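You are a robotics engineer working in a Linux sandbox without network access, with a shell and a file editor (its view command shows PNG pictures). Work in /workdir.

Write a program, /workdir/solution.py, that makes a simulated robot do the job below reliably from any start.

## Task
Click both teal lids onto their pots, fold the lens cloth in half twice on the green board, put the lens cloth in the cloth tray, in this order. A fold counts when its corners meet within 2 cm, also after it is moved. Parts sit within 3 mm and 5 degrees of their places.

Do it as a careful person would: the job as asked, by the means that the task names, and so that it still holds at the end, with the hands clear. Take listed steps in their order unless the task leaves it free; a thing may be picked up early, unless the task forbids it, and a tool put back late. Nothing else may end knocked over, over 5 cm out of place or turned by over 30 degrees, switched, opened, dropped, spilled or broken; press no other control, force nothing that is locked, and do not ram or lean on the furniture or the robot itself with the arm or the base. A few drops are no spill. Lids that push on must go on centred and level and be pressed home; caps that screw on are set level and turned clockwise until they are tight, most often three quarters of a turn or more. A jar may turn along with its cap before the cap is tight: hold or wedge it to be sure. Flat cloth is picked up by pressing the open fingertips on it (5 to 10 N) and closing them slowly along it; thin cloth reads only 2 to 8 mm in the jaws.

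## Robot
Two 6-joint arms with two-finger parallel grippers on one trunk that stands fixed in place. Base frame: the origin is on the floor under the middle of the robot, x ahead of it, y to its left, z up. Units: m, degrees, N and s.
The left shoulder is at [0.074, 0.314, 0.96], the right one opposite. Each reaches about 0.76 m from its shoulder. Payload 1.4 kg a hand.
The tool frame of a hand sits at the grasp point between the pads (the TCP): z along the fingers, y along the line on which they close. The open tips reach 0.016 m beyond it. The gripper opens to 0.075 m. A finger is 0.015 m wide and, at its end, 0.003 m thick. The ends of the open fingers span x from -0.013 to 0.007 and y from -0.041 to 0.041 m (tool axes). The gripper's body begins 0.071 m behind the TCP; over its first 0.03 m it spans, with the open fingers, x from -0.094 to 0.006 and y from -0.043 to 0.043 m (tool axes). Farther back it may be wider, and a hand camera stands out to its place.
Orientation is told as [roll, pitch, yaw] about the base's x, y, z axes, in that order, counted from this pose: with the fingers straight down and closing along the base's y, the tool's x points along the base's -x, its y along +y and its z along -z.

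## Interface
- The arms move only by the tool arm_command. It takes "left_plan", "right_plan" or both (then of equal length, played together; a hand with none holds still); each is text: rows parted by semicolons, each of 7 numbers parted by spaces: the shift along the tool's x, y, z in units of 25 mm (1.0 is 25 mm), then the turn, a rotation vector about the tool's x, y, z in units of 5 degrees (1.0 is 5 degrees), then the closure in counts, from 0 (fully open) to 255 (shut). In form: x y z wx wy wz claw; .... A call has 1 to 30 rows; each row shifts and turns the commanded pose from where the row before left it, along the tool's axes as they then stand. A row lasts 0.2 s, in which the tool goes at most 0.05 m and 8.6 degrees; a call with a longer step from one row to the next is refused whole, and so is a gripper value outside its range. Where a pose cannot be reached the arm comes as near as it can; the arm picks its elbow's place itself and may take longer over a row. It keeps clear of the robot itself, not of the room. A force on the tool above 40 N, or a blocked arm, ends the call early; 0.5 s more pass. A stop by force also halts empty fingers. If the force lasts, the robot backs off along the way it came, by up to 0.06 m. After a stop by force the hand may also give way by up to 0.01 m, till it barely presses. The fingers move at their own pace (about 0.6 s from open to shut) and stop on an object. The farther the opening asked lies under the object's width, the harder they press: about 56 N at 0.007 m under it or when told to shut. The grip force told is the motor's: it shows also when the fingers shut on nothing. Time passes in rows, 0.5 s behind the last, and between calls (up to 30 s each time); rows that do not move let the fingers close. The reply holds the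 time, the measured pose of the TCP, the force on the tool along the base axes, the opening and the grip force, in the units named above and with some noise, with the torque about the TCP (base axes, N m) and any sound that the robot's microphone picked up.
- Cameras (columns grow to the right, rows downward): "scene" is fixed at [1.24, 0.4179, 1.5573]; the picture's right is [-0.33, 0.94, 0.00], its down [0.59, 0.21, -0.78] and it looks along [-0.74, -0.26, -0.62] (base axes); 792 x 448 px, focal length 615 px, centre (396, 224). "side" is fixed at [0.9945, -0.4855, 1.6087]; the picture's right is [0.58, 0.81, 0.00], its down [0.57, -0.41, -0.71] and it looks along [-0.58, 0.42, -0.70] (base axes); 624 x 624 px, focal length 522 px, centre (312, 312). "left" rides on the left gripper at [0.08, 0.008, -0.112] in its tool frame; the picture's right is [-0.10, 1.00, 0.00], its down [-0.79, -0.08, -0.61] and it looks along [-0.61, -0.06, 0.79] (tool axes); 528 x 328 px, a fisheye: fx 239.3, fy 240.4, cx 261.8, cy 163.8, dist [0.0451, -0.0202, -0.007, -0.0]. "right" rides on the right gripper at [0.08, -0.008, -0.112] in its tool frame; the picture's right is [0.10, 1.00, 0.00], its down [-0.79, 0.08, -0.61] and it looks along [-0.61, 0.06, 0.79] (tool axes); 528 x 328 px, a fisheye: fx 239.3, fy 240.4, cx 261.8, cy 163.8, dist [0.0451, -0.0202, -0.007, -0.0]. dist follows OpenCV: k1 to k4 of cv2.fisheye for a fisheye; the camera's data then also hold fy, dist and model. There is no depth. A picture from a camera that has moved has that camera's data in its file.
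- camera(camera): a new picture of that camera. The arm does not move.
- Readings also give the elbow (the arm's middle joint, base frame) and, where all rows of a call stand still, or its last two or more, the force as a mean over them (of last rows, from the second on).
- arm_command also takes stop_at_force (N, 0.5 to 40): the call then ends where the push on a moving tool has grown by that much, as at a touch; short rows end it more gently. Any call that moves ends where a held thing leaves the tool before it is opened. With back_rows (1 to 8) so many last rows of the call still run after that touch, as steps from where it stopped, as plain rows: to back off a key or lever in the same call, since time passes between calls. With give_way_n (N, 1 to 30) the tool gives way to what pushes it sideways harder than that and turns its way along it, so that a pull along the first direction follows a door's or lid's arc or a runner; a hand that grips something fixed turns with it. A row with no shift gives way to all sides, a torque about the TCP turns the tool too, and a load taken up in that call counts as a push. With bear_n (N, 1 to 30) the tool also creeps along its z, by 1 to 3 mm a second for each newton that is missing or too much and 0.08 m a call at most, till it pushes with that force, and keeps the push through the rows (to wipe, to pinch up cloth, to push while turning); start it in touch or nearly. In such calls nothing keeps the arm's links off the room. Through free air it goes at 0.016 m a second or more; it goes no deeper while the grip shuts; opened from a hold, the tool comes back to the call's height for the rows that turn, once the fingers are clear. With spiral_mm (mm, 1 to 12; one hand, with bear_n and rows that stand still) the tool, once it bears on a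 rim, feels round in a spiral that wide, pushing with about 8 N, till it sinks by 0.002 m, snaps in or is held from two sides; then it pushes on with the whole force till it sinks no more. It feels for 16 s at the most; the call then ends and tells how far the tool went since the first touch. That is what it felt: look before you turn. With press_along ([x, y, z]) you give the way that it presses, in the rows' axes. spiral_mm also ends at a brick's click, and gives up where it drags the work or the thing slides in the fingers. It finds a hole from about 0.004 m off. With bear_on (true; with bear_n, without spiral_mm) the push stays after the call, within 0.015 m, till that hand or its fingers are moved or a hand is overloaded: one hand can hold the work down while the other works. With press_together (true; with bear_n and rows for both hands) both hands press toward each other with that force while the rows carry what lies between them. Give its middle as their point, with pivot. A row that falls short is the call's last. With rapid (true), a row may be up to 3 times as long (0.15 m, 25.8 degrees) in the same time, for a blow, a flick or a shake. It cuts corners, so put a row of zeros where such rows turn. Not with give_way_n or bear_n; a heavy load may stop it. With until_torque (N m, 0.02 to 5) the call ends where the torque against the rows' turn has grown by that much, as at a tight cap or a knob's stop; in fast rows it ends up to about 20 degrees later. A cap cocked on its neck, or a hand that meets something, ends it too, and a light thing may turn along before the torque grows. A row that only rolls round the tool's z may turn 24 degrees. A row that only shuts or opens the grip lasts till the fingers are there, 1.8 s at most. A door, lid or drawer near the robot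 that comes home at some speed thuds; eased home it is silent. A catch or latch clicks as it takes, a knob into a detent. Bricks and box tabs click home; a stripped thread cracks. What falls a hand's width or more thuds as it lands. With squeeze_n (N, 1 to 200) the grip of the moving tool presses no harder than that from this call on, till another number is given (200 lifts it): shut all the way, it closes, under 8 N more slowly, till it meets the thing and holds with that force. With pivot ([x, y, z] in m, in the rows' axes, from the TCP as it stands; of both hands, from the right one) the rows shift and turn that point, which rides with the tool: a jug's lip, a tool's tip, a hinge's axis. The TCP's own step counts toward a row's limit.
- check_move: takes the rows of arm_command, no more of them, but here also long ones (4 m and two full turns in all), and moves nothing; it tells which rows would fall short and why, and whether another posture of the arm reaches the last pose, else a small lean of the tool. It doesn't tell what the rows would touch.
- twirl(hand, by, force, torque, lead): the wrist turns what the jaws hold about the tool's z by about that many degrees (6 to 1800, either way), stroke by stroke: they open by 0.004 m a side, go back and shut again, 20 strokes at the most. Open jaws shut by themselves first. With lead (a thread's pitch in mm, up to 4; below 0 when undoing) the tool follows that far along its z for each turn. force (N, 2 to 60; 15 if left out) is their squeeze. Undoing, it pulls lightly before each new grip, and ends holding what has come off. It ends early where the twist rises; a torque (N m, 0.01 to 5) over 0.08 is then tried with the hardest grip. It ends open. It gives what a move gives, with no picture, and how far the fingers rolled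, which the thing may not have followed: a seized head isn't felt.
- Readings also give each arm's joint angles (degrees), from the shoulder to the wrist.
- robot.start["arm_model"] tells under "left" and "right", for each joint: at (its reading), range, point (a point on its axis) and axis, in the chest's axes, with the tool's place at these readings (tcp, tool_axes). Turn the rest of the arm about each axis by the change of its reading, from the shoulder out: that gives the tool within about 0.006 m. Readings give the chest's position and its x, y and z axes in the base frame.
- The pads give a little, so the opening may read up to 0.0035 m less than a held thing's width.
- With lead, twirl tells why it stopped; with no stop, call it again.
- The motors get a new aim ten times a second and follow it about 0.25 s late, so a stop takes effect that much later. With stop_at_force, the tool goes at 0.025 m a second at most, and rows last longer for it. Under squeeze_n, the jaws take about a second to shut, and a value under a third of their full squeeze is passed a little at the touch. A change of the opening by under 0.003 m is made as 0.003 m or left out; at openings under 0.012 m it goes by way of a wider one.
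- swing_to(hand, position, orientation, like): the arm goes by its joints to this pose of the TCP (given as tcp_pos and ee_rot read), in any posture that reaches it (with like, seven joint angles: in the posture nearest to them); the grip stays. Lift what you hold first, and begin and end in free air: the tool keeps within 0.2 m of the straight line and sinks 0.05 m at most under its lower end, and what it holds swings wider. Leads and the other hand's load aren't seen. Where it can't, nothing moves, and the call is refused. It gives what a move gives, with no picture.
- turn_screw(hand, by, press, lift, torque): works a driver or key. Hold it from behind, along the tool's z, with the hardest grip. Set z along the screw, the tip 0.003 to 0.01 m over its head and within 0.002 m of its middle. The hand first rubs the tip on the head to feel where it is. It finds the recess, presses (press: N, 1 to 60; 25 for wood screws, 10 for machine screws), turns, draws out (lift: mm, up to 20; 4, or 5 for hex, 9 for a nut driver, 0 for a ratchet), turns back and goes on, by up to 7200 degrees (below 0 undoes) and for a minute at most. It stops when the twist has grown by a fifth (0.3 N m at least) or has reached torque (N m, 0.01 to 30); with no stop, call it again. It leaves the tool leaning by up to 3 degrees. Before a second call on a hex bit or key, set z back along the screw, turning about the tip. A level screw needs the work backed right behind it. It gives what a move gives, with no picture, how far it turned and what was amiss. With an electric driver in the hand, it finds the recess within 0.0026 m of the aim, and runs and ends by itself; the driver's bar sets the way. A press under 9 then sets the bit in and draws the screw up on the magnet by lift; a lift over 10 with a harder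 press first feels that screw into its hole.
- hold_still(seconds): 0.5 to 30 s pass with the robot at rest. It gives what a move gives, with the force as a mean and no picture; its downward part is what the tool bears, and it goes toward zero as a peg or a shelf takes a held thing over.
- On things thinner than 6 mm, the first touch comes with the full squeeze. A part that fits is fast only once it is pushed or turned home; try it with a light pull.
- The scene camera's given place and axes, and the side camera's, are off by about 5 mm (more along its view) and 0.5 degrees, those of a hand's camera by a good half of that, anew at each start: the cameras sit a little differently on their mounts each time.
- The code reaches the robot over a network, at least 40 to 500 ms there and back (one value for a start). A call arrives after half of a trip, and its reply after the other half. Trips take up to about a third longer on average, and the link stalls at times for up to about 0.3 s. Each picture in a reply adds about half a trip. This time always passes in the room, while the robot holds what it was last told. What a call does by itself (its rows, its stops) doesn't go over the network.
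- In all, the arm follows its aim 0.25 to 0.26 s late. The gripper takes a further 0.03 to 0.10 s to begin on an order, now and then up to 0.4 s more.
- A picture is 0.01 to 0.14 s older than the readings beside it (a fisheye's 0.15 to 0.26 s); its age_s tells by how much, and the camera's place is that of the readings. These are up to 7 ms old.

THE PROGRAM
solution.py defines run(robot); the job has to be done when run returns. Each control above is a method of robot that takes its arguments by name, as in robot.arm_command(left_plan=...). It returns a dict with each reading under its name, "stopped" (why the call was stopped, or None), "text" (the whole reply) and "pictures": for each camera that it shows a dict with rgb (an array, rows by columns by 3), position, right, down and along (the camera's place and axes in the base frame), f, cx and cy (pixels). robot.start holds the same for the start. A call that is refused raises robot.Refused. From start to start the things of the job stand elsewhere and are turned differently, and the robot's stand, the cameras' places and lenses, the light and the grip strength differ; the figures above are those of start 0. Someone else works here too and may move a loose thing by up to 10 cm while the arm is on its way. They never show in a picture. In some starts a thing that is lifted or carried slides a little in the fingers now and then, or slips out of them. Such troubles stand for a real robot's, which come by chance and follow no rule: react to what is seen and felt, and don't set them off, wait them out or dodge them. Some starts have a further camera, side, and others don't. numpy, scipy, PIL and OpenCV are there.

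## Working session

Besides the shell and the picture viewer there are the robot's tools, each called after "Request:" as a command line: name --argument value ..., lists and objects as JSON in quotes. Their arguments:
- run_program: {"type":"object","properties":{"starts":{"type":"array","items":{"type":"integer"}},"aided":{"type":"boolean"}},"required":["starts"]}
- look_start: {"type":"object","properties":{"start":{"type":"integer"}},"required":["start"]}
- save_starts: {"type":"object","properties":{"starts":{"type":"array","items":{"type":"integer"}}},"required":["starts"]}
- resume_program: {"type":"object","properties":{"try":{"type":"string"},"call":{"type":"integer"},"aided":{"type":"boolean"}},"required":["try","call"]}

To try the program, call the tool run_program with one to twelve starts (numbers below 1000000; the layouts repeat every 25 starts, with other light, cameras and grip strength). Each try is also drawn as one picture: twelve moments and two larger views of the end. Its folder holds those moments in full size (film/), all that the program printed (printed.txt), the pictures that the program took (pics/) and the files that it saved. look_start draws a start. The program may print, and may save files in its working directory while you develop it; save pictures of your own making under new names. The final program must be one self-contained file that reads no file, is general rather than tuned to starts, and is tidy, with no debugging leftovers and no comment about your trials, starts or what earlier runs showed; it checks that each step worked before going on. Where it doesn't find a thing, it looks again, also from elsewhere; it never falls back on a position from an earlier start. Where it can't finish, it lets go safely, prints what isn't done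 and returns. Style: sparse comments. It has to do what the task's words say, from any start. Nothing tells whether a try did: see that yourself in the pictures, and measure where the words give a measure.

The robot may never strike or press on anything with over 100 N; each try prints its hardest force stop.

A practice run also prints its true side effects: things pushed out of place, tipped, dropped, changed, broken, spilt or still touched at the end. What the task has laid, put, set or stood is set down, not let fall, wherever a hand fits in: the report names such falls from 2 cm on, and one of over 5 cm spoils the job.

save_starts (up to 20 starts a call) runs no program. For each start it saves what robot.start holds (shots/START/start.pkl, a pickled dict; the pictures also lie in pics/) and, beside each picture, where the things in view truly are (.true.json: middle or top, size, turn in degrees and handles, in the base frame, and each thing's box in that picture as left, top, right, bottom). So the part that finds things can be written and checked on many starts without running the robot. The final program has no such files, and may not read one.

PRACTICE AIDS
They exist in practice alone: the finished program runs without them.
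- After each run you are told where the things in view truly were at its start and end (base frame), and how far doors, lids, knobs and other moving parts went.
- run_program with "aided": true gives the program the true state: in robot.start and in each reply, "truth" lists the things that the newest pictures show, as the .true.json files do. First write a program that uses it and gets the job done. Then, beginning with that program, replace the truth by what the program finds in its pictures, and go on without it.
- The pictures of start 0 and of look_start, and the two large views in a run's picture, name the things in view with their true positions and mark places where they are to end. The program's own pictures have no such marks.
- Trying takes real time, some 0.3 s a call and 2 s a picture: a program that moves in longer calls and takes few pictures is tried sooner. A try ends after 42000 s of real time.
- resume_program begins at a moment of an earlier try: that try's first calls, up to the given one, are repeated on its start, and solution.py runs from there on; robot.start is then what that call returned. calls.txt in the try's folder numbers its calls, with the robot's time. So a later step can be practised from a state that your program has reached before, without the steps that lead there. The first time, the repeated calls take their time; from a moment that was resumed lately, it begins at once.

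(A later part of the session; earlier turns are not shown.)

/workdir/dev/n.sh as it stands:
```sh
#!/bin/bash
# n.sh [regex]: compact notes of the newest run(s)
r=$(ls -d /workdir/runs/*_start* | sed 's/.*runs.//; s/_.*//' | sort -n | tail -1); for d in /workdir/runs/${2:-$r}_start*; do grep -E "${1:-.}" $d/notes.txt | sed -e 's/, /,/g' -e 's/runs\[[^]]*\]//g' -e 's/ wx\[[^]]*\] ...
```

```bash
cd /workdir/dev; C=700 ./n.sh
```

```text
[6] 0.335 0.772 0 [(10,0,(-120,'arm')),(25,0,None),(38,0,(-165,'arm')),(25,15,(-225,'arm')),(25,30,None)]
[11] 0.335 0.772 12 [(10,0,(0,'arm')),(25,0,(-75,'arm')),(38,0,(-135,'arm')),(25,15,(-180,'arm')),(25,30,(-255,'arm'))]
[16] 0.38 0.772 0 [(10,0,None),(25,0,None),(38,0,(-165,'arm')),(25,15,None),(25,30,None)]
[21] 0.38 0.772 12 [(10,0,(0,'arm')),(25,0,(-15,'arm')),(38,0,(-120,'arm')),(25,15,(-240,'arm')),(25,30,None)]
[26] 0.41 0.772 0 [(10,0,(0,'arm')),(25,0,None),(38,0,None),(25,15,None),(25,30,None)]
[31] 0.41 0.772 12 [(10,0,(0,'arm')),(25,0,(0,'arm')),(38,0,(-90,'arm')),(25,15,None),(25,30,None)]
[36] 0.41 0.84 0 [(10,0,(0,'arm')),(25,0,(-90,'arm')),(38,0,(-150,'arm')),(25,15,None),(25,30,None)]
[41] 0.41 0.84 12 [(10,0,None),(25,0,(0,'arm')),(38,0,(-15,'arm')),(25,15,(-120,'arm')),(25,30,None)]
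[41] [None,'',{}]
```

```bash
cd /workdir/dev; wc -l src/*.py; cat src/f_cloth.py
```

```text
   329 src/a_geo.py
   290 src/b_robot.py
    81 src/base0.py
   378 src/c_lids.py
   346 src/c_old3.py
   364 src/c_old4.py
    28 src/cam0.py
    95 src/d_old2.py
   121 src/d_old4.py
   126 src/d_see.py
    84 src/dbg.py
    60 src/dbg_old2.py
    10 src/e_a.py
     7 src/e_b.py
    10 src/e_c.py
    17 src/e_cal.py
     9 src/e_cal2.py
    15 src/e_d.py
     5 src/e_d2.py
     5 src/e_l.py
    19 src/e_l2.py
     3 src/e_p.py
   104 src/e_p0.py
   171 src/e_q.py
   220 src/e_q_old.py
     7 src/e_s.py
     8 src/e_t.py
   515 src/f_cloth.py
   181 src/f_old.py
   481 src/f_old10.py
   514 src/f_old11.py
   230 src/f_old2.py
   401 src/f_old3.py
   451 src/f_old4.py
   441 src/f_old5.py
   446 src/f_old6.py
   473 src/f_old7.py
   442 src/f_old8.py
   447 src/f_old9.py
   125 src/g_j.py
   388 src/g_s.py
    17 src/g_t1.py
    44 src/g_u.py
    21 src/g_var.py
    33 src/h_run.py
    47 src/x_util.py
  8609 total


# ---------------------------------------------------------------- handling the cloth

RIGHT_PLACES = [(0.45, -0.35), (0.5, -0.1), (0.42, -0.55), (0.62, -0.35)]


def leaning(hand, p, yaw, tilt=0.0):
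    """Pose with the fingertips at p and about that yaw and tilt, leaning outward no more than reach asks."""
    out = heading(hand, p)
    R = aim(np.clip(wrap(yaw - out), -100, 100), tilt)
    poses = [with_tip_at(p, rot_z(out) @ rot_y(-lean) @ R) for lean in np.r_[0:100:2.5, 0:-40:-2.5]]
    return max(poses, key=lambda pose: min(leeway(hand, *pose), 4))


def touching(p, R):
    """Pose in which the lowest edge of the fingers' ends lies at p."""
    return p - R @ (TIP + vec(min(0.01, -R[2, 0] * 0.07), 0, 0)), R


def rolled(p, yaw, roll, tilt):
    """Pose of the left hand with the fingers leaning right of that yaw by roll, or by more if reach asks."""
    poses = [with_tip_at(p, rot_z(yaw) @ rot_x(-lean) @ aim(0, tilt)) for lean in np.arange(roll, 61, 2.5)]
    return max(poses, key=lambda pose: min(leeway("left", *pose), 3))


def least_tilt(hand, xy, yaw, least=0.0):
    for tilt in np.arange(least, 41, 2.5):
        if all(leeway(hand, *touching(at(xy, z), aim(yaw, tilt))) > 1 for z in (TABLE_Z, BOARD_Z + 0.03)):
            return tilt
    return np.inf


class Handling:
    """Pinches, carries and lays the cloth. A hand's pull is the bearing along which the cloth leaves it."""

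    ROLL, TILT = 40, 36

    def __init__(self, arms, board, pots=()):
        self.arms, self.board, self.pots = arms, board, pots
        self.attempt, self.chance = 0, np.random.default_rng(0)
        self.held = {}  # For each hand that holds, its yaw less its pull.
        self.shape = self.view = None

    def see(self, hand=None, near=None, level=None):
        """The outline in the scene camera's picture, and in one that a free hand takes from above."""
        arms = self.arms
        maps = [cloth_map(arms.look("scene"), self.board, level)]
        if hand:
            arms.reach({hand: overhead(arms, hand, at(Shape(maps).middle if near is None else near, BOARD_Z), 0.35)})
            self.view = arms.look(hand)
            maps.append(cloth_map(self.view, self.board, level))
        self.shape = Shape(maps)
        return self.shape

    def locate(self):
        for hand, places in (("right", RIGHT_PLACES), ("left", LEFT_PLACES)):
            for view in views(self.arms, hand, places):
                with suppress(Trouble):
                    return Shape([cloth_map(view, self.board)]).middle
            self.arms.park(hand)
        raise Trouble("the cloth could not be found")

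    def see_again(self, hand):
        return Shape([cloth_map(self.arms.look(hand), self.board)], self.shape)

    def spot(self, x, y, height):
        return at(self.board.place((x, y)), BOARD_Z + height)

    def holds(self, hand):
        return self.arms.width(hand) > 0.0005

    def check(self, stopped=None):
        if stopped or not all(self.holds(hand) for hand in self.held):
            raise Trouble(stopped or "the cloth is not in the fingers")

    def toe(self, hand):
        p, R = self.arms.pose(hand)
        return p + R @ (TIP + vec(0.01, 0, 0))

    def shut(self, hands, force):
        """Press the open fingertips on the cloth and close them slowly."""
        arms = self.arms
        for rows in (5, 1, 1):
            arms.press({hand: -force * UP for hand in hands}, pace=2)
            if not arms.grip({hand: 0.0 for hand in hands}, rows, squeeze_n=200):
                break
            arms.opening.update({hand: arms.width(hand) for hand in hands})
        arms.relax(*hands)

    def footing(self, shape, xy, yaw, width, margin):
        """The nearest place where both open fingertips come down on cloth and on one level, if there is one."""
        steps = np.mgrid[-8:9, -8:9].reshape(2, -1).T * 0.004
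        for step in steps[np.argsort(norm(steps))]:
            toes = xy + step + np.outer((-1, 1), toward(yaw + 90)) * (width / 2 - 0.003)
            beyond = self.board.beyond(toes)
            if shape.depth(toes).min() > margin and (beyond.max() < -0.005 or beyond.min() > 0.008):
                return xy + step
        return None

    def level_grip(self, hand, xy, ridges, turn=0.0):
        """Place, yaw and tilt for level jaws that pinch up a ridge along one of these bearings and can then turn."""
        out = heading(hand, xy)
        yaws = np.add.outer(ridges, np.arange(-180, 180, 7.5))
        costs = (2 * np.abs(wrap(yaws - np.c_[ridges], 180)) + np.maximum(np.abs(wrap(yaws + turn - out)) - 90, 0)
                 + np.abs(wrap(yaws - out)) / 20 + 5 * np.c_[:len(ridges)])
        grips = ((xy, wrap(yaw), least_tilt(hand, xy, yaw)) for yaw in yaws.ravel()[np.argsort(costs.ravel())])
        for grip in islice((grip for grip in grips if grip[2] < 45), 12):
            if self.arms.fits(hand, touching(at(xy, BOARD_Z), aim(*grip[1:]))):
                return grip
        return None

    def pinch(self, grips, marks, pulls, width=0.04, force=3.5):
        """grips hold for each hand the place, yaw and tilt of its jaws, and marks the corner that the place goes by.

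        A light press takes the top layer alone; each further try presses harder, and a little farther in.
        """
        arms, places = self.arms, {}
        if not all(grips.values()):
            raise Trouble("the cloth is out of reach")

        def above(rise):
            return {hand: touching(at(places[hand], self.board.height(places[hand]) + rise), aim(yaw, tilt))
                    for hand, (_, yaw, tilt) in grips.items()}

        for harder, margin, nudge, thickest in ((0, 0.002, 0, 0.005), (2.5, 0.005, 0.005, 0.005),
                                                (5, 0.009, -0.005, 0.02), (7, 0.013, 0, 0.02)):
            self.check(arms.reach({hand: (*leaning(hand, at(xy, BOARD_Z + 0.08), yaw, tilt), width)
                                   for hand, (xy, yaw, tilt) in grips.items()}))
            for hand, (xy, yaw, _) in grips.items():
                shape = self.see_again(hand)
                shift = min((tip.place - marks[hand] for tip in shape.tips()), key=norm, default=np.ones(2))
                place = xy + shift * (norm(shift) < 0.03) + nudge * toward(yaw + 90)
                places[hand] = self.footing(shape, place, yaw, width, margin)
                if places[hand] is None:
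                    raise Trouble("the cloth is not where it was")
            self.check(arms.move({hand: [pose] for hand, pose in above(0.018).items()}, step=0.03, rest=1))
            arms.settle(above(0.015), 0.0015, 2)
            arms.move({hand: [pose] for hand, pose in above(0.003).items()}, step=0.008)
            self.shut(grips, force + harder)
            offs = {h: mm(arms.pose(h)[0] - above(0)[h][0]) for h in grips}  # DEBUG
            arms.move({hand: [pose] for hand, pose in above(0.025).items()}, step=0.012, rest=1)
            for h in grips: log(self, 'pinch', h[0], 'yaw', round(grips[h][1]), 'tilt', grips[h][2], 'shift', mm(places[h] - grips[h][0]), 'off', offs[h], 'w', arms.width(h))  # DEBUG
            # A thick bunch holds worse than a plain ridge.
            self.held.update({hand: yaw - pulls[hand] for hand, (_, yaw, _) in grips.items()
                              if 0.0009 < arms.width(hand) < thickest})
            grips = {hand: grip for hand, grip in grips.items() if hand not in self.held}
            if not grips:
                return
            arms.grip({hand: width for hand in grips}, 2)
        raise Trouble("the cloth would not be pinched up")

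    def pull(self, hand):
        return bearing(self.arms.aimed(hand)[1][:, 1]) - 90 - self.held[hand]

    def pose(self, hand, p, pull):
        return leaning(hand, p, pull + self.held[hand])

    def carry(self, paths, step=0.03, rest=0):
        """paths hold for each hand a list of the fingertips' places and pulls."""
        self.check(self.arms.move({hand: [self.pose(hand, *point) for point in path] for hand, path in paths.items()},
                                  step=step, rest=rest))

    def let_go(self, *hands, back=(0, 0), width=0.03):
        """Open, draw the fingers back and up out of the cloth, and park."""
        arms = self.arms
        arms.grip({hand: width for hand in hands}, 3)
        arms.move({hand: [(*self.pose(hand, arms.tip(hand) + at(back, rise), self.pull(hand)), opening)
                          for rise, opening in ((0.015, width), (0.04, 0.045), (0.08, 0.045))]
                   for hand in hands}, step=0.025)
        for hand in hands:
            del self.held[hand]
        arms.park(*hands)

    def drape(self, hand, turn=0.0):
        """Hang the cloth from one hand and draw it out to the right over the board."""
        arms, depth, length = self.arms, -0.06, 0.43
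        first = np.clip(0.14 - 0.5 * self.board.centre[1], 0.14, 0.23)
        last = first - length - 0.05 if hand == "right" else -0.12
        here, yaw = arms.tip(hand), self.pull(hand) + self.held[hand]
        start = self.spot(depth, first, length + 0.06)
        arms.go(hand, *(leaning(hand, at(here + (start - here) * t, max(z, here[2])), yaw)
                        for t, z in ((0, 0.88), (0.15, 1.05), (0.4, start[2]))), step=0.03)
        yaw = np.clip(wrap(self.board.yaw + 90 + self.held[hand] + turn), -45, 70 if hand == "right" else 20)
        arms.swing({hand: leaning(hand, start, yaw)}, rest=3)
        path = [self.spot(depth, first + y * (last - first), 0.02 + z * length)
                for y, z in ((0, 1), (0.15, 0.88), (0.4, 0.7), (0.6, 0.48), (0.8, 0.25), (1, 0))]
        return arms.go(hand, *(leaning(hand, p, yaw) for p in path), step=0.03, rest=1)

    def set_down(self):
        """Lay whatever is still held on the board, and clear the hands."""
        arms = self.arms
        self.held = {hand: self.held.get(hand, 0.0) for hand in HANDS if arms.opening[hand] == 0 and self.holds(hand)}
        for hand in HANDS:
            if hand not in self.held:
                p, R = arms.aimed(hand)
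                arms.go(hand, (p, R, 0.03), (at(p, max(p[2], 0.87)), R))
                arms.park(hand)
        for hand in self.held:
            tip = arms.tip(hand)
            if len(self.held) == 1 and (tip[2] > BOARD_Z + 0.05 or self.board.local(tip)[1] > BOARD_HALF[1] + 0.01):
                self.drape(hand)
        if self.held:
            arms.move({hand: [self.pose(hand, at(arms.tip(hand), BOARD_Z + 0.015), self.pull(hand))]
                       for hand in self.held}, step=0.02)
            self.let_go(*self.held)

    def carry_both(self, path, span, **options):
        """path holds the places midway between the hands, and the bearings from the right one to the left."""
        self.carry({hand: [(p + sense * at(toward(line), 0) * span / 2, line + 90 + 90 * sense) for p, line in path]
                    for hand, sense in zip(HANDS, (1, -1))}, **options)

    def lift(self, length, span, depth, aside):
        left, right = self.arms.tip("left"), self.arms.tip("right")
        middle, way, yaw = (left + right) / 2, bearing(left - right), self.board.yaw + 90
        self.carry_both([(middle + 0.25 * length * UP, way), (middle + 0.75 * length * UP, way + 0.3 * wrap(yaw - way)),
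                         (self.spot(depth, aside, length + 0.04), yaw)], span)

    def stretch(self):
        """Draw the hands apart till the taut cloth holds them back; that opens folds that its weight does not."""
        arms, first, asked = self.arms, self.span(), 0.0
        apart = at(toward(self.board.yaw + 90), 0) / 2
        spans = [mm(first)]  # DEBUG
        while first + asked - self.span() < 0.02 and self.span() < 0.385:
            self.check(arms.shift({"left": 0.016 * apart, "right": -0.016 * apart}))
            asked += 0.016
            spans.append(mm(self.span()))  # DEBUG
        back = first + asked - self.span() - 0.004
        log(self, 'stretch', spans)  # DEBUG
        span = self.span()
        self.check(arms.shift({"left": -back * apart, "right": back * apart}))
        return span

    def lay(self, length, end, span, aside):
        """Trail the hanging cloth over the board toward the robot, till the hands are at that depth."""
        height, yaw = length + 0.03, self.board.yaw + 90
        far = min(end + 1.3 * height, 0.17)
        self.carry_both([(self.spot(far, aside, height), yaw)], span, rest=3)
        note(self, 'hung', 'span', mm(span), mm(self.span()))  # DEBUG
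        self.carry_both([(self.spot(far + (end - far) * t, aside, height + (0.01 - height) * t), yaw)
                         for t in (0.25, 0.5, 0.75, 1)], span, rest=1)

    def span(self):
        return norm(self.arms.tip("left") - self.arms.tip("right"))

    def take_faces(self, x, width):
        """Bring one finger under what juts over the board's left edge, and close the other on top of it."""
        arms, hand = self.arms, "left"

        def pose(out, z, opening=width):
            p = at(self.board.place((x, BOARD_HALF[1] + out)), TABLE_Z + z)
            R = rolled(p, self.board.yaw, self.ROLL, self.TILT)[1]
            return (*touching(p - R[:, 1] * opening / 2, R), opening)

        self.check(arms.swing({hand: pose(0.028, 0.11)}) or arms.go(hand, pose(0.028, 0.02), rest=1))
        arms.settle({hand: pose(0.028, 0.015)}, 0.001, 2)
        arms.go(hand, pose(0.028, 0.003), step=0.006)
        arms.press({hand: -2 * UP})
        z = (arms.pose(hand)[0] - pose(0.028, 0)[0])[2] + 0.001
        arms.relax(hand)
        for z in z + vec(0.0005, 0.0025, 0.0045):
            if not arms.go(hand, pose(0.028, z), pose(0.001, z), step=0.008, rest=1, stop_at_force=12):
                break
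        else:
            raise Trouble("the way under the cloth is barred")
        arms.settle({hand: pose(0, z)}, 0.001, 2, stop_at_force=12)
        off = mm(arms.pose(hand)[0] - pose(0, z)[0]); arms.look(hand); arms.look('scene')  # DEBUG
        arms.go(hand, pose(0, z + 0.013), pose(-0.005, z + 0.016, 0.6 * width), pose(-0.008, z + 0.017, 0.012),
                pose(-0.008, z + 0.017, 0), step=0.005, rest=3)
        arms.grip({hand: 0.0}, squeeze_n=200)
        log(self, 'faces z', mm(z), off, 'w', arms.width(hand)); arms.look(hand)  # DEBUG
        if not self.holds(hand):
            raise Trouble("the fingers did not get under the cloth")
        self.held[hand] = 0.0


class Cloth(Handling):
    """Spreads the cloth, folds it twice and lays it in the tray; what goes wrong is begun anew."""

    NEAREST_X, OVERHANG, INSET = 0.335, 0.011, 0.06
    free_corner = None  # The way, on the board, in which a corner is known to lie on top.

    def run(self, tries=20):
        for self.attempt in range(tries):
            near = self.locate()
            try:
                self.spread(near)
                self.halve()
                self.quarter()
                again('board')  # DEBUG
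                self.put_away()
                again('tray')  # DEBUG
                return
            except Trouble as trouble:
                note(self, 'SLIP', trouble)  # DEBUG
                print(f"Beginning the cloth anew: {trouble}.")
                self.set_down()
                if self.arms.robot.t > LIMIT: return  # DEBUG
        raise Trouble("the cloth would not fold neatly")

    # ------------------------------------------------------------ spreading

    def corner_grip(self, hand, tip):
        """A ridge along one of its edges leaves a corner smooth."""
        sense, pull = 1 if hand == "left" else -1, self.pull_at(hand, tip)
        return self.level_grip(hand, tip.place + 0.033 * tip.inward, bearing(tip.inward) + vec(45, -45) * sense,
                               self.board.yaw - 90 * sense - pull)

    def pull_at(self, hand, tip):
        return bearing(self.arms.tip(OTHER[hand])[:2] - tip.place if self.held else tip.inward)

    def pinch_corner(self, hand, tip, grip=None):
        pull, other = self.pull_at(hand, tip), OTHER[hand]
        self.pinch({hand: grip or self.corner_grip(hand, tip)}, {hand: tip.place}, {hand: pull})
        if other in self.held:
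            self.held[other] += self.pull(other) - (pull + 180)

    def trail(self):
        """Draw the cloth out from the right hand, and take the corner that trails with the left."""
        arms = self.arms
        for turn, least in ((0, 62), (-45, 40), (-90, 40)):
            self.check(self.drape("right", turn))
            tip = self.see("left", self.board.place((-0.06, 0.04))).farthest(self.board.yaw + 90)
            note(self, 'trail', tipinfo(self, tip, 'right'))  # DEBUG
            place = tip.place + 0.033 * tip.inward
            if tip.angle > least and norm(place - arms.tip("right")[:2]) > 0.22 and self.board.local(place)[0] > -0.145:
                grip = self.corner_grip("left", tip)
                if grip:
                    return self.pinch_corner("left", tip, grip)
            arms.park("left")
        raise Trouble("no corner came out")

    def next_corner(self, hand):
        """Take a corner that hung low, and so lies far, while the other hand keeps its hold."""
        sense, other = 1 if hand == "left" else -1, self.arms.tip(OTHER[hand])[:2]
        way = toward(self.board.yaw + 25 * sense)
        for tip in sorted(self.shape.tips(), key=lambda tip: abs(tip.angle - 90) / 1000 - tip.place @ way):
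            gap = tip.place + 0.033 * tip.inward - other
            if norm(gap) > 0.19 and sense * gap[1] > 0.02 and self.board.local(tip.place)[0] > -0.12:
                grip = self.corner_grip(hand, tip)
                if grip:
                    note(self, 'triangle', hand, tipinfo(self, tip, OTHER[hand]))  # DEBUG
                    return self.pinch_corner(hand, tip, grip)
        raise Trouble("no further corner is in reach")

    def first_tip(self, hand, near):
        """The corner known to lie free, else a square one near the robot; a new try may begin elsewhere."""
        def cost(tip):
            place = tip.place + 0.033 * tip.inward
            return (norm(tip.place) + max(abs(tip.angle - 90) - 15, 0) / 100 + self.chance.uniform(0, 0.2) * bool(self.attempt)
                    + 10 * max(-0.16 - self.board.local(place)[0], 0) * bool(self.attempt)
                    + 10 * max(norm(place - BASE[hand][:2]) - 0.58, 0) + sum(norm(place - pot) < 0.08 for pot in self.pots))

        shape, way, self.free_corner = self.see(hand, near), self.free_corner, None
        return shape.farthest(self.board.yaw + way) if way else min(shape.tips() + [shape.farthest(180)], key=cost)

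    def far_corners(self):
        corners = [self.shape.farthest(self.board.yaw + sense * 45) for sense in (1, -1)]
        square = all(abs(tip.angle - 90) < 20 for tip in corners) and self.shape.area > 0.78 * SIDE ** 2
        note(self, 'flat', 'area', round(self.shape.area / SIDE ** 2, 2), 'across', mm(norm(corners[0].place - corners[1].place)), *[tipinfo(self, t) for t in corners])  # DEBUG
        return corners if square and abs(norm(corners[0].place - corners[1].place) - SIDE) < 0.016 else None

    def spread(self, near):
        """Each hanging brings out a further corner, till the hands hold two that are neighbours."""
        if self.board.local(near)[1] > 0.15:
            self.arms.park("right")
            self.pinch_corner("left", self.first_tip("left", near))
            self.check(self.drape("left"))
            self.let_go("left")
            near, self.free_corner = self.locate(), -90
        self.arms.park("left")
        tip = self.first_tip("right", near)
        note(self, 'first', tipinfo(self, tip))  # DEBUG
        self.pinch_corner("right", tip)
        self.trail()
        aside = np.clip(-0.09 - self.board.centre[1], -0.07, -0.01)
        hops = ["right", "left", "left", "right", "right", "left"]
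        while hops:
            hand = hops.pop(0)
            self.lift(0.28, self.span(), 0, aside)
            span = self.stretch()
            self.lay(*((0.21, -0.16, span, aside) if span > 0.33 else (0.29, -0.175, span, 0)))
            self.let_go(hand)
            self.see(hand, self.board.place((0.02, 0.07 if hand == "left" else -0.07)))
            if self.far_corners():
                self.arms.park(hand)
                return self.let_go(OTHER[hand])
            if hops:
                self.next_corner(hand)
        raise Trouble("the cloth did not spread flat")

    # ------------------------------------------------------------ folding

    def lane(self):
        """The depth at which the middle of the folded cloth passes in front of the pots' holder."""
        a, b = self.board.local(np.array(self.pots))
        return min((a + b)[0] / 2 - np.abs(unit(a - b)) @ (0.07, 0.03) - SIDE / 4 - 0.008, -0.075)

    def halve(self):
        """Hang the flat cloth from the middles of its sides and lay it down doubled."""
        shape, corners, middles = self.see("right"), self.far_corners(), {}
        self.arms.park("right")
        log(self, 'spreadbox', boxinfo(self, Box(shape.rim, self.board.yaw)))  # DEBUG
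        if not corners:
            raise Trouble("the cloth did not spread flat")
        corners = dict(zip(HANDS, corners))
        for (hand, tip), sense in zip(corners.items(), (1, -1)):
            rim = [shape.along(tip.index, sense * length) for length in np.arange(0.1, 0.3, TOP.cell)]
            middles[hand] = min(rim, key=lambda p: abs(norm(p - tip.place) - SIDE / 2))
        line = middles["left"] - middles["right"]
        way = bearing(line)
        self.pinch({hand: self.level_grip(hand, middles[hand] - sense * 0.023 * unit(line), [way], self.board.yaw + 90 - way)
                    for hand, sense in zip(HANDS, (1, -1))}, {hand: tip.place for hand, tip in corners.items()},
                   {"left": way + 180, "right": way}, 0.045, 7)
        self.free_corner = -45
        span, depth = self.span() + 0.008, max(self.NEAREST_X - self.board.centre[0], self.lane() - SIDE / 4 + 0.015, -0.175)
        aside = BOARD_HALF[1] + self.OVERHANG - SIDE / 2
        for _ in range(3):
            self.lift(0.14, span, depth + 0.11, aside)
            self.lay(0.14, depth, span, aside)
            box = Box(self.see(level=PILE_Z).rim, self.board.yaw)
            excess = self.board.local(box.centre)[1] + SIDE / 2 - BOARD_HALF[1] - self.OVERHANG
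            note(self, 'layed', 'excess', mm(excess), boxinfo(self, box))  # DEBUG
            if abs(excess) < 0.003:
                break
            aside -= np.clip(excess, -0.015, 0.015)
        self.let_go(*HANDS, back=-0.04 * toward(self.board.yaw), width=0.018)

    def jutting(self, box):
        """Depth of the middle of a box's left end, and how far that juts over the board's edge."""
        x, y = self.board.local(box.place((0, box.half[1])))
        return x, y - BOARD_HALF[1]

    def quarter(self):
        """Take the doubled cloth's left end, draw it out till its middle juts over the edge, and turn it back."""
        arms, hand, board = self.arms, "left", self.board
        box = Box(self.see(hand, level=PILE_Z).rim, board.yaw)
        x, jut = self.jutting(box)
        note(self, 'half', boxinfo(self, box), 'jut', mm(jut))  # DEBUG
        if np.abs(2 * box.half - (SIDE / 2, SIDE)).max() > 0.018 or box.ragged > 0.012:
            raise Trouble("the first fold is uneven")
        self.take_faces(x + box.half[0] - self.INSET, 0.03)
        half, (aside, reach) = box.half[1], box.local(arms.tip(hand))
        outward, lane = at(toward(board.yaw + 90), 0), min(self.lane(), x) + aside
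        tip = self.spot(lane, BOARD_HALF[1] + 0.09, 0.018)
        self.check(arms.go(hand, rolled(self.spot(lane, BOARD_HALF[1] + 0.005, 0.02), board.yaw, self.ROLL, self.TILT), step=0.012))
        for part in (0.9, 1, 1):
            self.check(arms.go(hand, rolled(tip, board.yaw, self.ROLL, self.TILT), step=0.02, rest=1))
            arms.settle({hand: rolled(tip, board.yaw, self.ROLL, self.TILT)}, 0.002, 1)
            rim = self.see("right" if part == 1 else None, board.place((lane - aside, 0.1)), PILE_Z).rim
            box = Box(rim[board.local(rim)[:, 1] < BOARD_HALF[1] - 0.04], board.yaw)
            end = box.place((0, -box.half[1]))
            draw = BOARD_HALF[1] + self.OVERHANG + 0.002 - SIDE / 2 - board.local(end)[1]
            note(self, 'drawn', mm(board.local(end)), round(box.yaw - board.yaw), mm(2 * box.half[0]), mm(box.ragged), 'tip', mm(board.local(arms.tip(hand))))  # DEBUG
            if draw < 0.003 and part == 1:
                break
            tip = tip + part * max(draw, 0) * outward
        arms.park("right")
        fold = Board(end + half * toward(box.yaw + 90), box.yaw)
        log(self, 'reaches', mm((aside, reach)), mm(fold.local(arms.tip(hand))), 'half', mm(half))  # DEBUG
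        self.flip(fold, *fold.local(arms.tip(hand)) - (0, 0.005))

    def flip(self, fold, aside, reach):
        arms, hand = self.arms, "left"
        path = [rolled(at(fold.place((aside, -y * reach)), BOARD_Z + z * reach), fold.yaw, roll, self.TILT) for y, z, roll in (
            (-0.84, 0.27, 20), (-0.55, 0.45, -3), (-0.22, 0.7, -12), (0.08, 0.85, -15),
            (0.38, 0.8, -20), (0.63, 0.6, -22), (0.85, 0.35, -25), (1, 0.15, -25))]
        self.check(arms.go(hand, *path, step=0.02, rest=1))
        arms.settle({hand: path[-1]}, 0.002, 2)
        note(self, 'laid', 'off', mm(fold.local(arms.tip(hand)) - (aside, -reach)), 'reach', mm(reach), 'roll', round(np.degrees(np.arcsin(path[-1][1][2, 1]))) * -1, cams=('scene', hand))  # DEBUG
        p, R = arms.aimed(hand)
        arms.follow({hand: [(p - at(toward(fold.yaw + 90), -abs(R[2, 1])) * w / 2, R, w) for w in (0.01, 0.02, 0.03)]})
        del self.held[hand]
        arms.go(hand, (arms.aimed(hand)[0] - 0.04 * R[:, 2], R), rolled(arms.tip(hand) + 0.09 * UP, fold.yaw, 10, self.TILT), step=0.015)
        box = Box(self.see(hand, fold.place((0, -SIDE / 4)), PILE_Z).rim, self.board.yaw)
        note(self, 'quarter', boxinfo(self, box), 'jut', mm(self.jutting(box)[1])); closeups(self, box)  # DEBUG
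        if np.abs(2 * box.half - SIDE / 2).max() > 0.018 or box.ragged > 0.01:
            raise Trouble("the second fold is uneven")

    # ------------------------------------------------------------ putting away

    def take_packet(self):
        box = Box(self.see("left", level=PILE_Z).rim, self.board.yaw)
        self.take_faces(self.jutting(box)[0] - 0.008, 0.045)

    def drag_in(self, tray):
        """Draw the cloth flat past the pots and over the rim; hung up, it would curl and fan out."""
        arms, hand, board = self.arms, "left", self.board
        x = board.local(arms.tip(hand))[0]
        lane = min(x, self.lane() - 0.008)
        legs = [[(self.spot((x + lane) / 2, 0.19, 0.03), board.yaw + 15), (self.spot(lane, 0.23, 0.03), board.yaw + 10), (self.spot(lane, 0.3, 0.035), board.yaw)],
                [(at(tray.place((0, -0.12)), tray.floor + 0.05), tray.yaw), (at(tray.place((0, -0.04)), tray.floor + 0.045), tray.yaw)],
                [(at(tray.place((0, 0.04)), tray.floor + 0.035), tray.yaw), (at(tray.place((0, 0.075)), tray.floor + 0.025), tray.yaw)]]
        for leg, roll in zip(legs, (40, 40, 30)):
            self.check(arms.go(hand, *(rolled(p, yaw, roll, self.TILT) for p, yaw in leg), step=0.02, rest=1))
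            arms.settle({hand: rolled(*leg[-1], roll, self.TILT)}, 0.003, 2)
            note(self, 'hang')  # DEBUG
        note(self, 'laid', mm(tray.local(arms.tip(hand))), cams=[hand])  # DEBUG
        arms.grip({hand: 0.014}, 3)
        del self.held[hand]
        p, R = arms.aimed(hand)
        arms.go(hand, (p - 0.03 * R[:, 2], R), (p - 0.04 * R[:, 2] + 0.06 * UP, R), step=0.012)

    def put_away(self):
        arms = self.arms
        tray = search(arms, "left", LEFT_PLACES[::-1], find_tray, "the cloth tray")
        self.take_packet()
        self.drag_in(tray)
        box = Box(self.see("left", tray.place((0, 0.01)), tray.floor + 0.006).rim, tray.yaw)
        note(self, 'tray', boxinfo(self, box), 'in tray', mm(tray.local(box.centre)), 'out', mm(tray.beyond(self.shape.rim).max())); closeups(self, box)  # DEBUG
        arms.park("left")
        if tray.beyond(self.shape.rim).max() > 0.005:
            raise Trouble("the cloth is not wholly in the tray")
        if np.abs(2 * box.half - SIDE / 2).max() > 0.02 or box.ragged > 0.01:
            raise Trouble("the folds came undone")
```

```bash
cd /workdir/dev; cat src/g_j.py; cat x; cat fin; cat src/h_run.py
```

```text
def corners_now(cl):
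    cl.arms.look('scene'); return str(mm(true_corners(cl))).replace(' ','')
def reheld(cl):
    cl.held={h:0. for h in HANDS if cl.arms.opening[h]==0 and cl.holds(h)}
    cl.arms.look('scene'); t=cl.arms.robot.truth.get('teal lid',[]); cl.pots=[vec(*l['centre'][:2]) for l in t]
class J(Cloth):
    tilts={}; off=.004
    def pose(self, hand, p, pull):
        return leaning(hand, p, pull + self.held[hand], self.tilts.get(hand,0))
    def trail_to(self, end, length, span):
        height=length+.03
        way=lambda t,z:(at(end.place((1.3*height*(1-t),0)),BOARD_Z+z),end.yaw+90)
        self.carry_both([way(0,height)],span,rest=3)
        note(self,'hung','span',mm(span),mm(self.span()))
        self.carry_both([way(t,height+(.01-height)*t) for t in(.25,.5,.75,1)],span,rest=1)
    def halve(self):
        B=self.board
        shape, corners, middles = self.see("right"), self.far_corners(), {}
        self.arms.park("right")
        corners = dict(zip(HANDS, corners))
        for (hand, tip), sense in zip(corners.items(), (1, -1)):
            rim = [shape.along(tip.index, sense * length) for length in np.arange(0.1, 0.3, TOP.cell)]
            middles[hand] = min(rim, key=lambda p: abs(norm(p - tip.place) - SIDE / 2 + self.off))
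        line = middles["left"] - middles["right"]
        way = bearing(line)
        self.pinch({hand: (middles[hand] - sense * 0.023 * unit(line), way-180, least_tilt(hand,middles[hand] - sense * 0.023 * unit(line),way-180,15)) for hand, sense in zip(HANDS, (1, -1))}, {hand: tip.place for hand, tip in corners.items()},
                   {"left": way + 180, "right": way}, 0.045, 7)
        span=self.span()+.008; self.tilts={'left':25}
        xc=max(-.011,.335+.135-B.centre[0]); yc=np.clip(-.07-B.centre[1],-.09,.09)
        end=Board(B.place((xc,yc-.08)),B.yaw+90)
        mid=(self.arms.tip('left')+self.arms.tip('right'))/2
        self.carry_both([(mid+.04*UP,way),(mid+.18*UP,way)],span)
        top=at(end.place((.22,0)),BOARD_Z+.19)
        self.carry_both([((mid+.18*UP)*(1-t)+top*t,way+t*(B.yaw+180-way)) for t in(.25,.5,.75,1)],span)
        self.trail_to(end,.14,span)
        self.let_go(*HANDS, back=-0.04 * toward(end.yaw), width=0.018); self.tilts={}
    def quarter(self,force=10,tilt=35,inset=(.02,.02)):
        B=self.board; a=self.arms
        box=Box(self.see('right',level=PILE_Z).rim,B.yaw); a.park('right')
        log(self,'strip',boxinfo(self,box),corners_now(self))
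        grips={h:(box.place((0,s*(box.half[1]-i))),box.yaw-90*s,tilt) for h,s,i in zip(HANDS,(1,-1),inset)}
        self.footing=lambda shape,xy,*k: xy
        self.pinch(grips,{h:vec(9,9) for h in HANDS},{'left':box.yaw-90,'right':box.yaw+90},.045,force); a.look('left')
        self.tilts={h:tilt for h in HANDS}
        span=self.span()+.006; mid=(a.tip('left')+a.tip('right'))/2
        self.carry_both([(mid+.04*UP,box.yaw+90)],span); a.look('left'); log(self,'tent',corners_now(self))
        self.carry_both([(mid+.17*UP,box.yaw+90)],span); log(self,'up',corners_now(self))
        end=Board(B.place((max(.335-B.centre[0],-.15),B.local(box.centre)[1])),B.yaw)
        self.trail_to(end,.14,span)
        note(self,'laid')
        self.let_go(*HANDS, back=-0.04 * toward(end.yaw), width=0.018); self.tilts={}
        box = Box(self.see('left', level=PILE_Z).rim, self.board.yaw)
        note(self, 'quarter', boxinfo(self, box)); closeups(self, box)
def variant(options):
    f='/workdir/dev/variant.txt'; k=int(open(f).read()) if _os.path.exists(f) else 0; open(f,'w').write(str(k+1)); return options[k%len(options)]
def nip(cl,h,xy,yaw,tilt,width,force,rise=.04,rows=5):
    a=cl.arms; ab=lambda r: touching(at(xy,BOARD_Z+r),aim(yaw,tilt))
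    a.swing({h:(*ab(.08),width)}); a.go(h,ab(.018),step=.03,rest=1); a.settle({h:ab(.015)},.0015,2); a.go(h,ab(.003),step=.008)
    cl.shut([h],force); a.go(h,ab(rise),step=.012,rest=1); return ab
def nips(cl,opts):
    a=cl.arms; B=cl.board
    box=Box(cl.see('right',level=PILE_Z).rim,B.yaw); a.park('right'); log(cl,corners_now(cl))
    for x,force,inset,tilt,width in opts:
        ab=nip(cl,'left',box.place((x,box.half[1]-inset)),box.yaw-90,tilt,width,force); a.look('left')
        log(cl,(x,force,inset,tilt,width),'w',a.width('left'),corners_now(cl))
        a.go('left',ab(.006),step=.012); a.press({'left':-3*UP}); a.grip({'left':width},5); a.relax('left'); a.go('left',ab(.06)); log(cl,'   after',corners_now(cl))
def arch(cl,inset,rises,width,shift=0):
    a=cl.arms; B=cl.board
    box=Box(cl.see('right',level=PILE_Z).rim,B.yaw); log(cl,corners_now(cl))
    ab=nip(cl,'right',box.place((0,inset-box.half[1])),box.yaw+90,35,width,8,.02)
    a.swing({'left':(*touching(at(box.place((0,box.half[1]+.05)),BOARD_Z+.05),aim(box.yaw-90,35)),.075)})
    for r in rises:
        p,R=ab(r); a.go('right',(p+shift*r*at(toward(box.yaw+90),0),R),step=.015,rest=1); a.look('left'); log(cl,r,corners_now(cl))
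def lay2(cl):
    a=cl.arms; B=cl.board; cl.held={'left':0.,'right':0.}; cl.tilts={'left':25,'right':40}
    span=cl.span()+.003; x=max(-.13,.385-B.centre[0])+.16; y=BOARD_HALF[1]+cl.OVERHANG-.007-span/2
    end=Board(B.place((x,y)),B.yaw+180); height=.17
    way=lambda t,z:(at(end.place((1.2*height*(1-t),0)),BOARD_Z+z),B.yaw+90)
    cl.carry_both([way(0,height+.02),way(0,height)],span,rest=3)
    cl.carry_both([way(t,height+(.01-height)*t) for t in(.25,.5,.75,1)],span,rest=1)
    note(cl,'laid')
    cl.let_go(*HANDS, back=0.03 * toward(B.yaw), width=0.018); cl.tilts={}
    box = Box(cl.see('left', level=PILE_Z).rim, B.yaw); note(cl, 'quarter', boxinfo(cl, box),'jut',mm(cl.jutting(box)[1]))
def khang(cl,inset=.02,start=.085):
    a=cl.arms; B=cl.board; h='left'
    tray = search(a, "left", LEFT_PLACES[::-1], find_tray, "the cloth tray")
    box = Box(cl.see('left', level=PILE_Z).rim, B.yaw)
    cl.take_faces(B.local(box.place(box.half*(-1,1)))[0]+inset,.045)
    K=a.tip(h); C=at(box.place(box.half*(1,-1)),BOARD_Z); L=norm((K-C)[:2]); R0=rolled(K,B.yaw,cl.ROLL,cl.TILT)[1]
    def path(K,C,yaw,ts):
        R0=rolled(K,yaw,cl.ROLL,cl.TILT)[1]; P=[(K+(C-K)*t*vec(1,1,0)+UP*(L-.005)*z,r) for t,z,r in ts]
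        return [with_tip_at(p,between((K,R0),(K,leaning(h,p,yaw+45)[1]),r)[1]) for p,r in P]
    ts=((.1,.2,.2),(.3,.45,.5),(.55,.7,.75),(.8,.92,.95),(.95,1.1,1),(1,1.35,1))
    cl.check(a.go(h,*path(K,C,B.yaw,ts),step=.02,rest=1)); note(cl,'hang',mm(L),cams=('scene',h))
    K=at(tray.place((-.062,.066)),tray.floor+.015); C=at(tray.place((start,-start)),tray.floor)
    P=path(K,C,tray.yaw,((1,1.35,1),(1,1.02,1),(.85,.9,.95),(.6,.7,.75),(.35,.45,.5),(.15,.2,.2),(0,0,0)))
    cl.check(a.go(h,P[0],step=.03,rest=4)); note(cl,'hang',cams=('scene',h))
    cl.check(a.go(h,*P[1:4],step=.02,rest=1)); note(cl,'hang',cams=('scene',h))
    cl.check(a.go(h,*P[4:],step=.02,rest=1)); note(cl,'laid',cams=('scene',h))
    a.grip({h:.02},3); del cl.held[h]; p,R=a.aimed(h)
    a.go(h,(p-.03*R[:,2],R),(p-.04*R[:,2]+.06*UP,R,.05),step=.012)
    box=Box(cl.see("left",tray.place((0,0.01)),tray.floor+0.006).rim,tray.yaw)
    note(cl,'tray',boxinfo(cl,box),'in tray',mm(tray.local(box.centre)),'out',mm(tray.beyond(cl.shape.rim).max()))
def probe(cl):
    a=cl.arms; a.park(*HANDS)
    for xn,span,z in ((.335,.27,.772),(.38,.27,.772),(.41,.245,.772),(.41,.245,.84)):
      for yaw in (0,12):
        out=[]
        for tilt,roll in ((10,0),(25,0),(38,0),(25,15),(25,30)):
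            ys=np.arange(.0,-.3,-.015); rows={}
            for h in HANDS:
                now=a.asked[h]; rows[h]=[]
                for y in ys:
                    p=vec(xn,y,z)+(h=='right')*span*at(toward(yaw),0)
                    if h=='left':
                        R=rot_z(yaw)@rot_x(-roll)@aim(0,tilt); o=heading(h,p)
                        P=max([with_tip_at(p,rot_z(o)@rot_y(-l)@rot_z(-o)@R) for l in np.r_[0:60:2.5]],key=lambda q:min(leeway(h,*q),4))
                    else: P=leaning(h,p,yaw)
                    P=a.models[h].read(*P); rows[h].append((now[1].T@(P[0]-now[0]),rot_log(now[1].T@P[1]),0.)); now=P
            r=a.robot.check_move(**plans(rows)); t=str([v for k,v in r.items() if k not in('text','truth')])
            m=re.search(r'row (\d+)[^;]*?would meet (the other arm|\w+ \w+)',t)
            out.append((tilt,roll,(round(ys[int(m[1])-1]*1000),m[2][-3:]) if m else None))
        log(cl,xn,z,yaw,out)
    log(cl,t[:600])
#!/bin/bash
cd /workdir/dev; printf 'def run(robot):\n    global LIMIT\n    arms,board=begin(robot); cl=Cloth(arms,board); %s\n' "$1" > src/e_p.py; ./b $2 e_p.py
#!/bin/bash
# the final file, without the development lines
cd /workdir/dev/src; cat a_geo.py b_robot.py c_lids.py d_see.py f_cloth.py h_run.py | grep -v '# DEBUG$' > /workdir/solution.py; python3 -m py_compile /workdir/solution.py && echo built final; python3 -m pyflakes /workdir/solution.py 2>/dev/null; grep -nE "\b(mm|note|log|say|again|LIMIT)\(" /workdir/solution.py | grep -v np.log


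# ---------------------------------------------------------------- the job

def prepare(arms):
    """Find the board, and learn from its edge where the hands and the cameras truly are."""
    arms.park(*HANDS)
    board = search(arms, "right", RIGHT_PLACES[1::-1], rough_board, "the green board")
    for _ in range(3):
        board, agreed = calibrate(arms, board)
        if agreed:
            break
    return board


def run(robot):
    arms, work = Arms(robot), None
    to_do = ["clicking both lids onto their pots", "folding the cloth twice and laying it in its tray"]
    try:
        board = prepare(arms)
        work = Lids(arms, board)
        work.run()
        print(f"Done: {to_do.pop(0)}.")
        work = Cloth(arms, board, work.pressed)
        work.run()
        print(f"Done: {to_do.pop(0)}.")
    except (Trouble, robot.Refused) as trouble:
        print(f"Stopped because {trouble}. Not done: {'; '.join(to_do)}.")
        with suppress(Trouble, robot.Refused):
            if work:
                work.set_down()
    with suppress(robot.Refused):
        arms.park(*HANDS)
```

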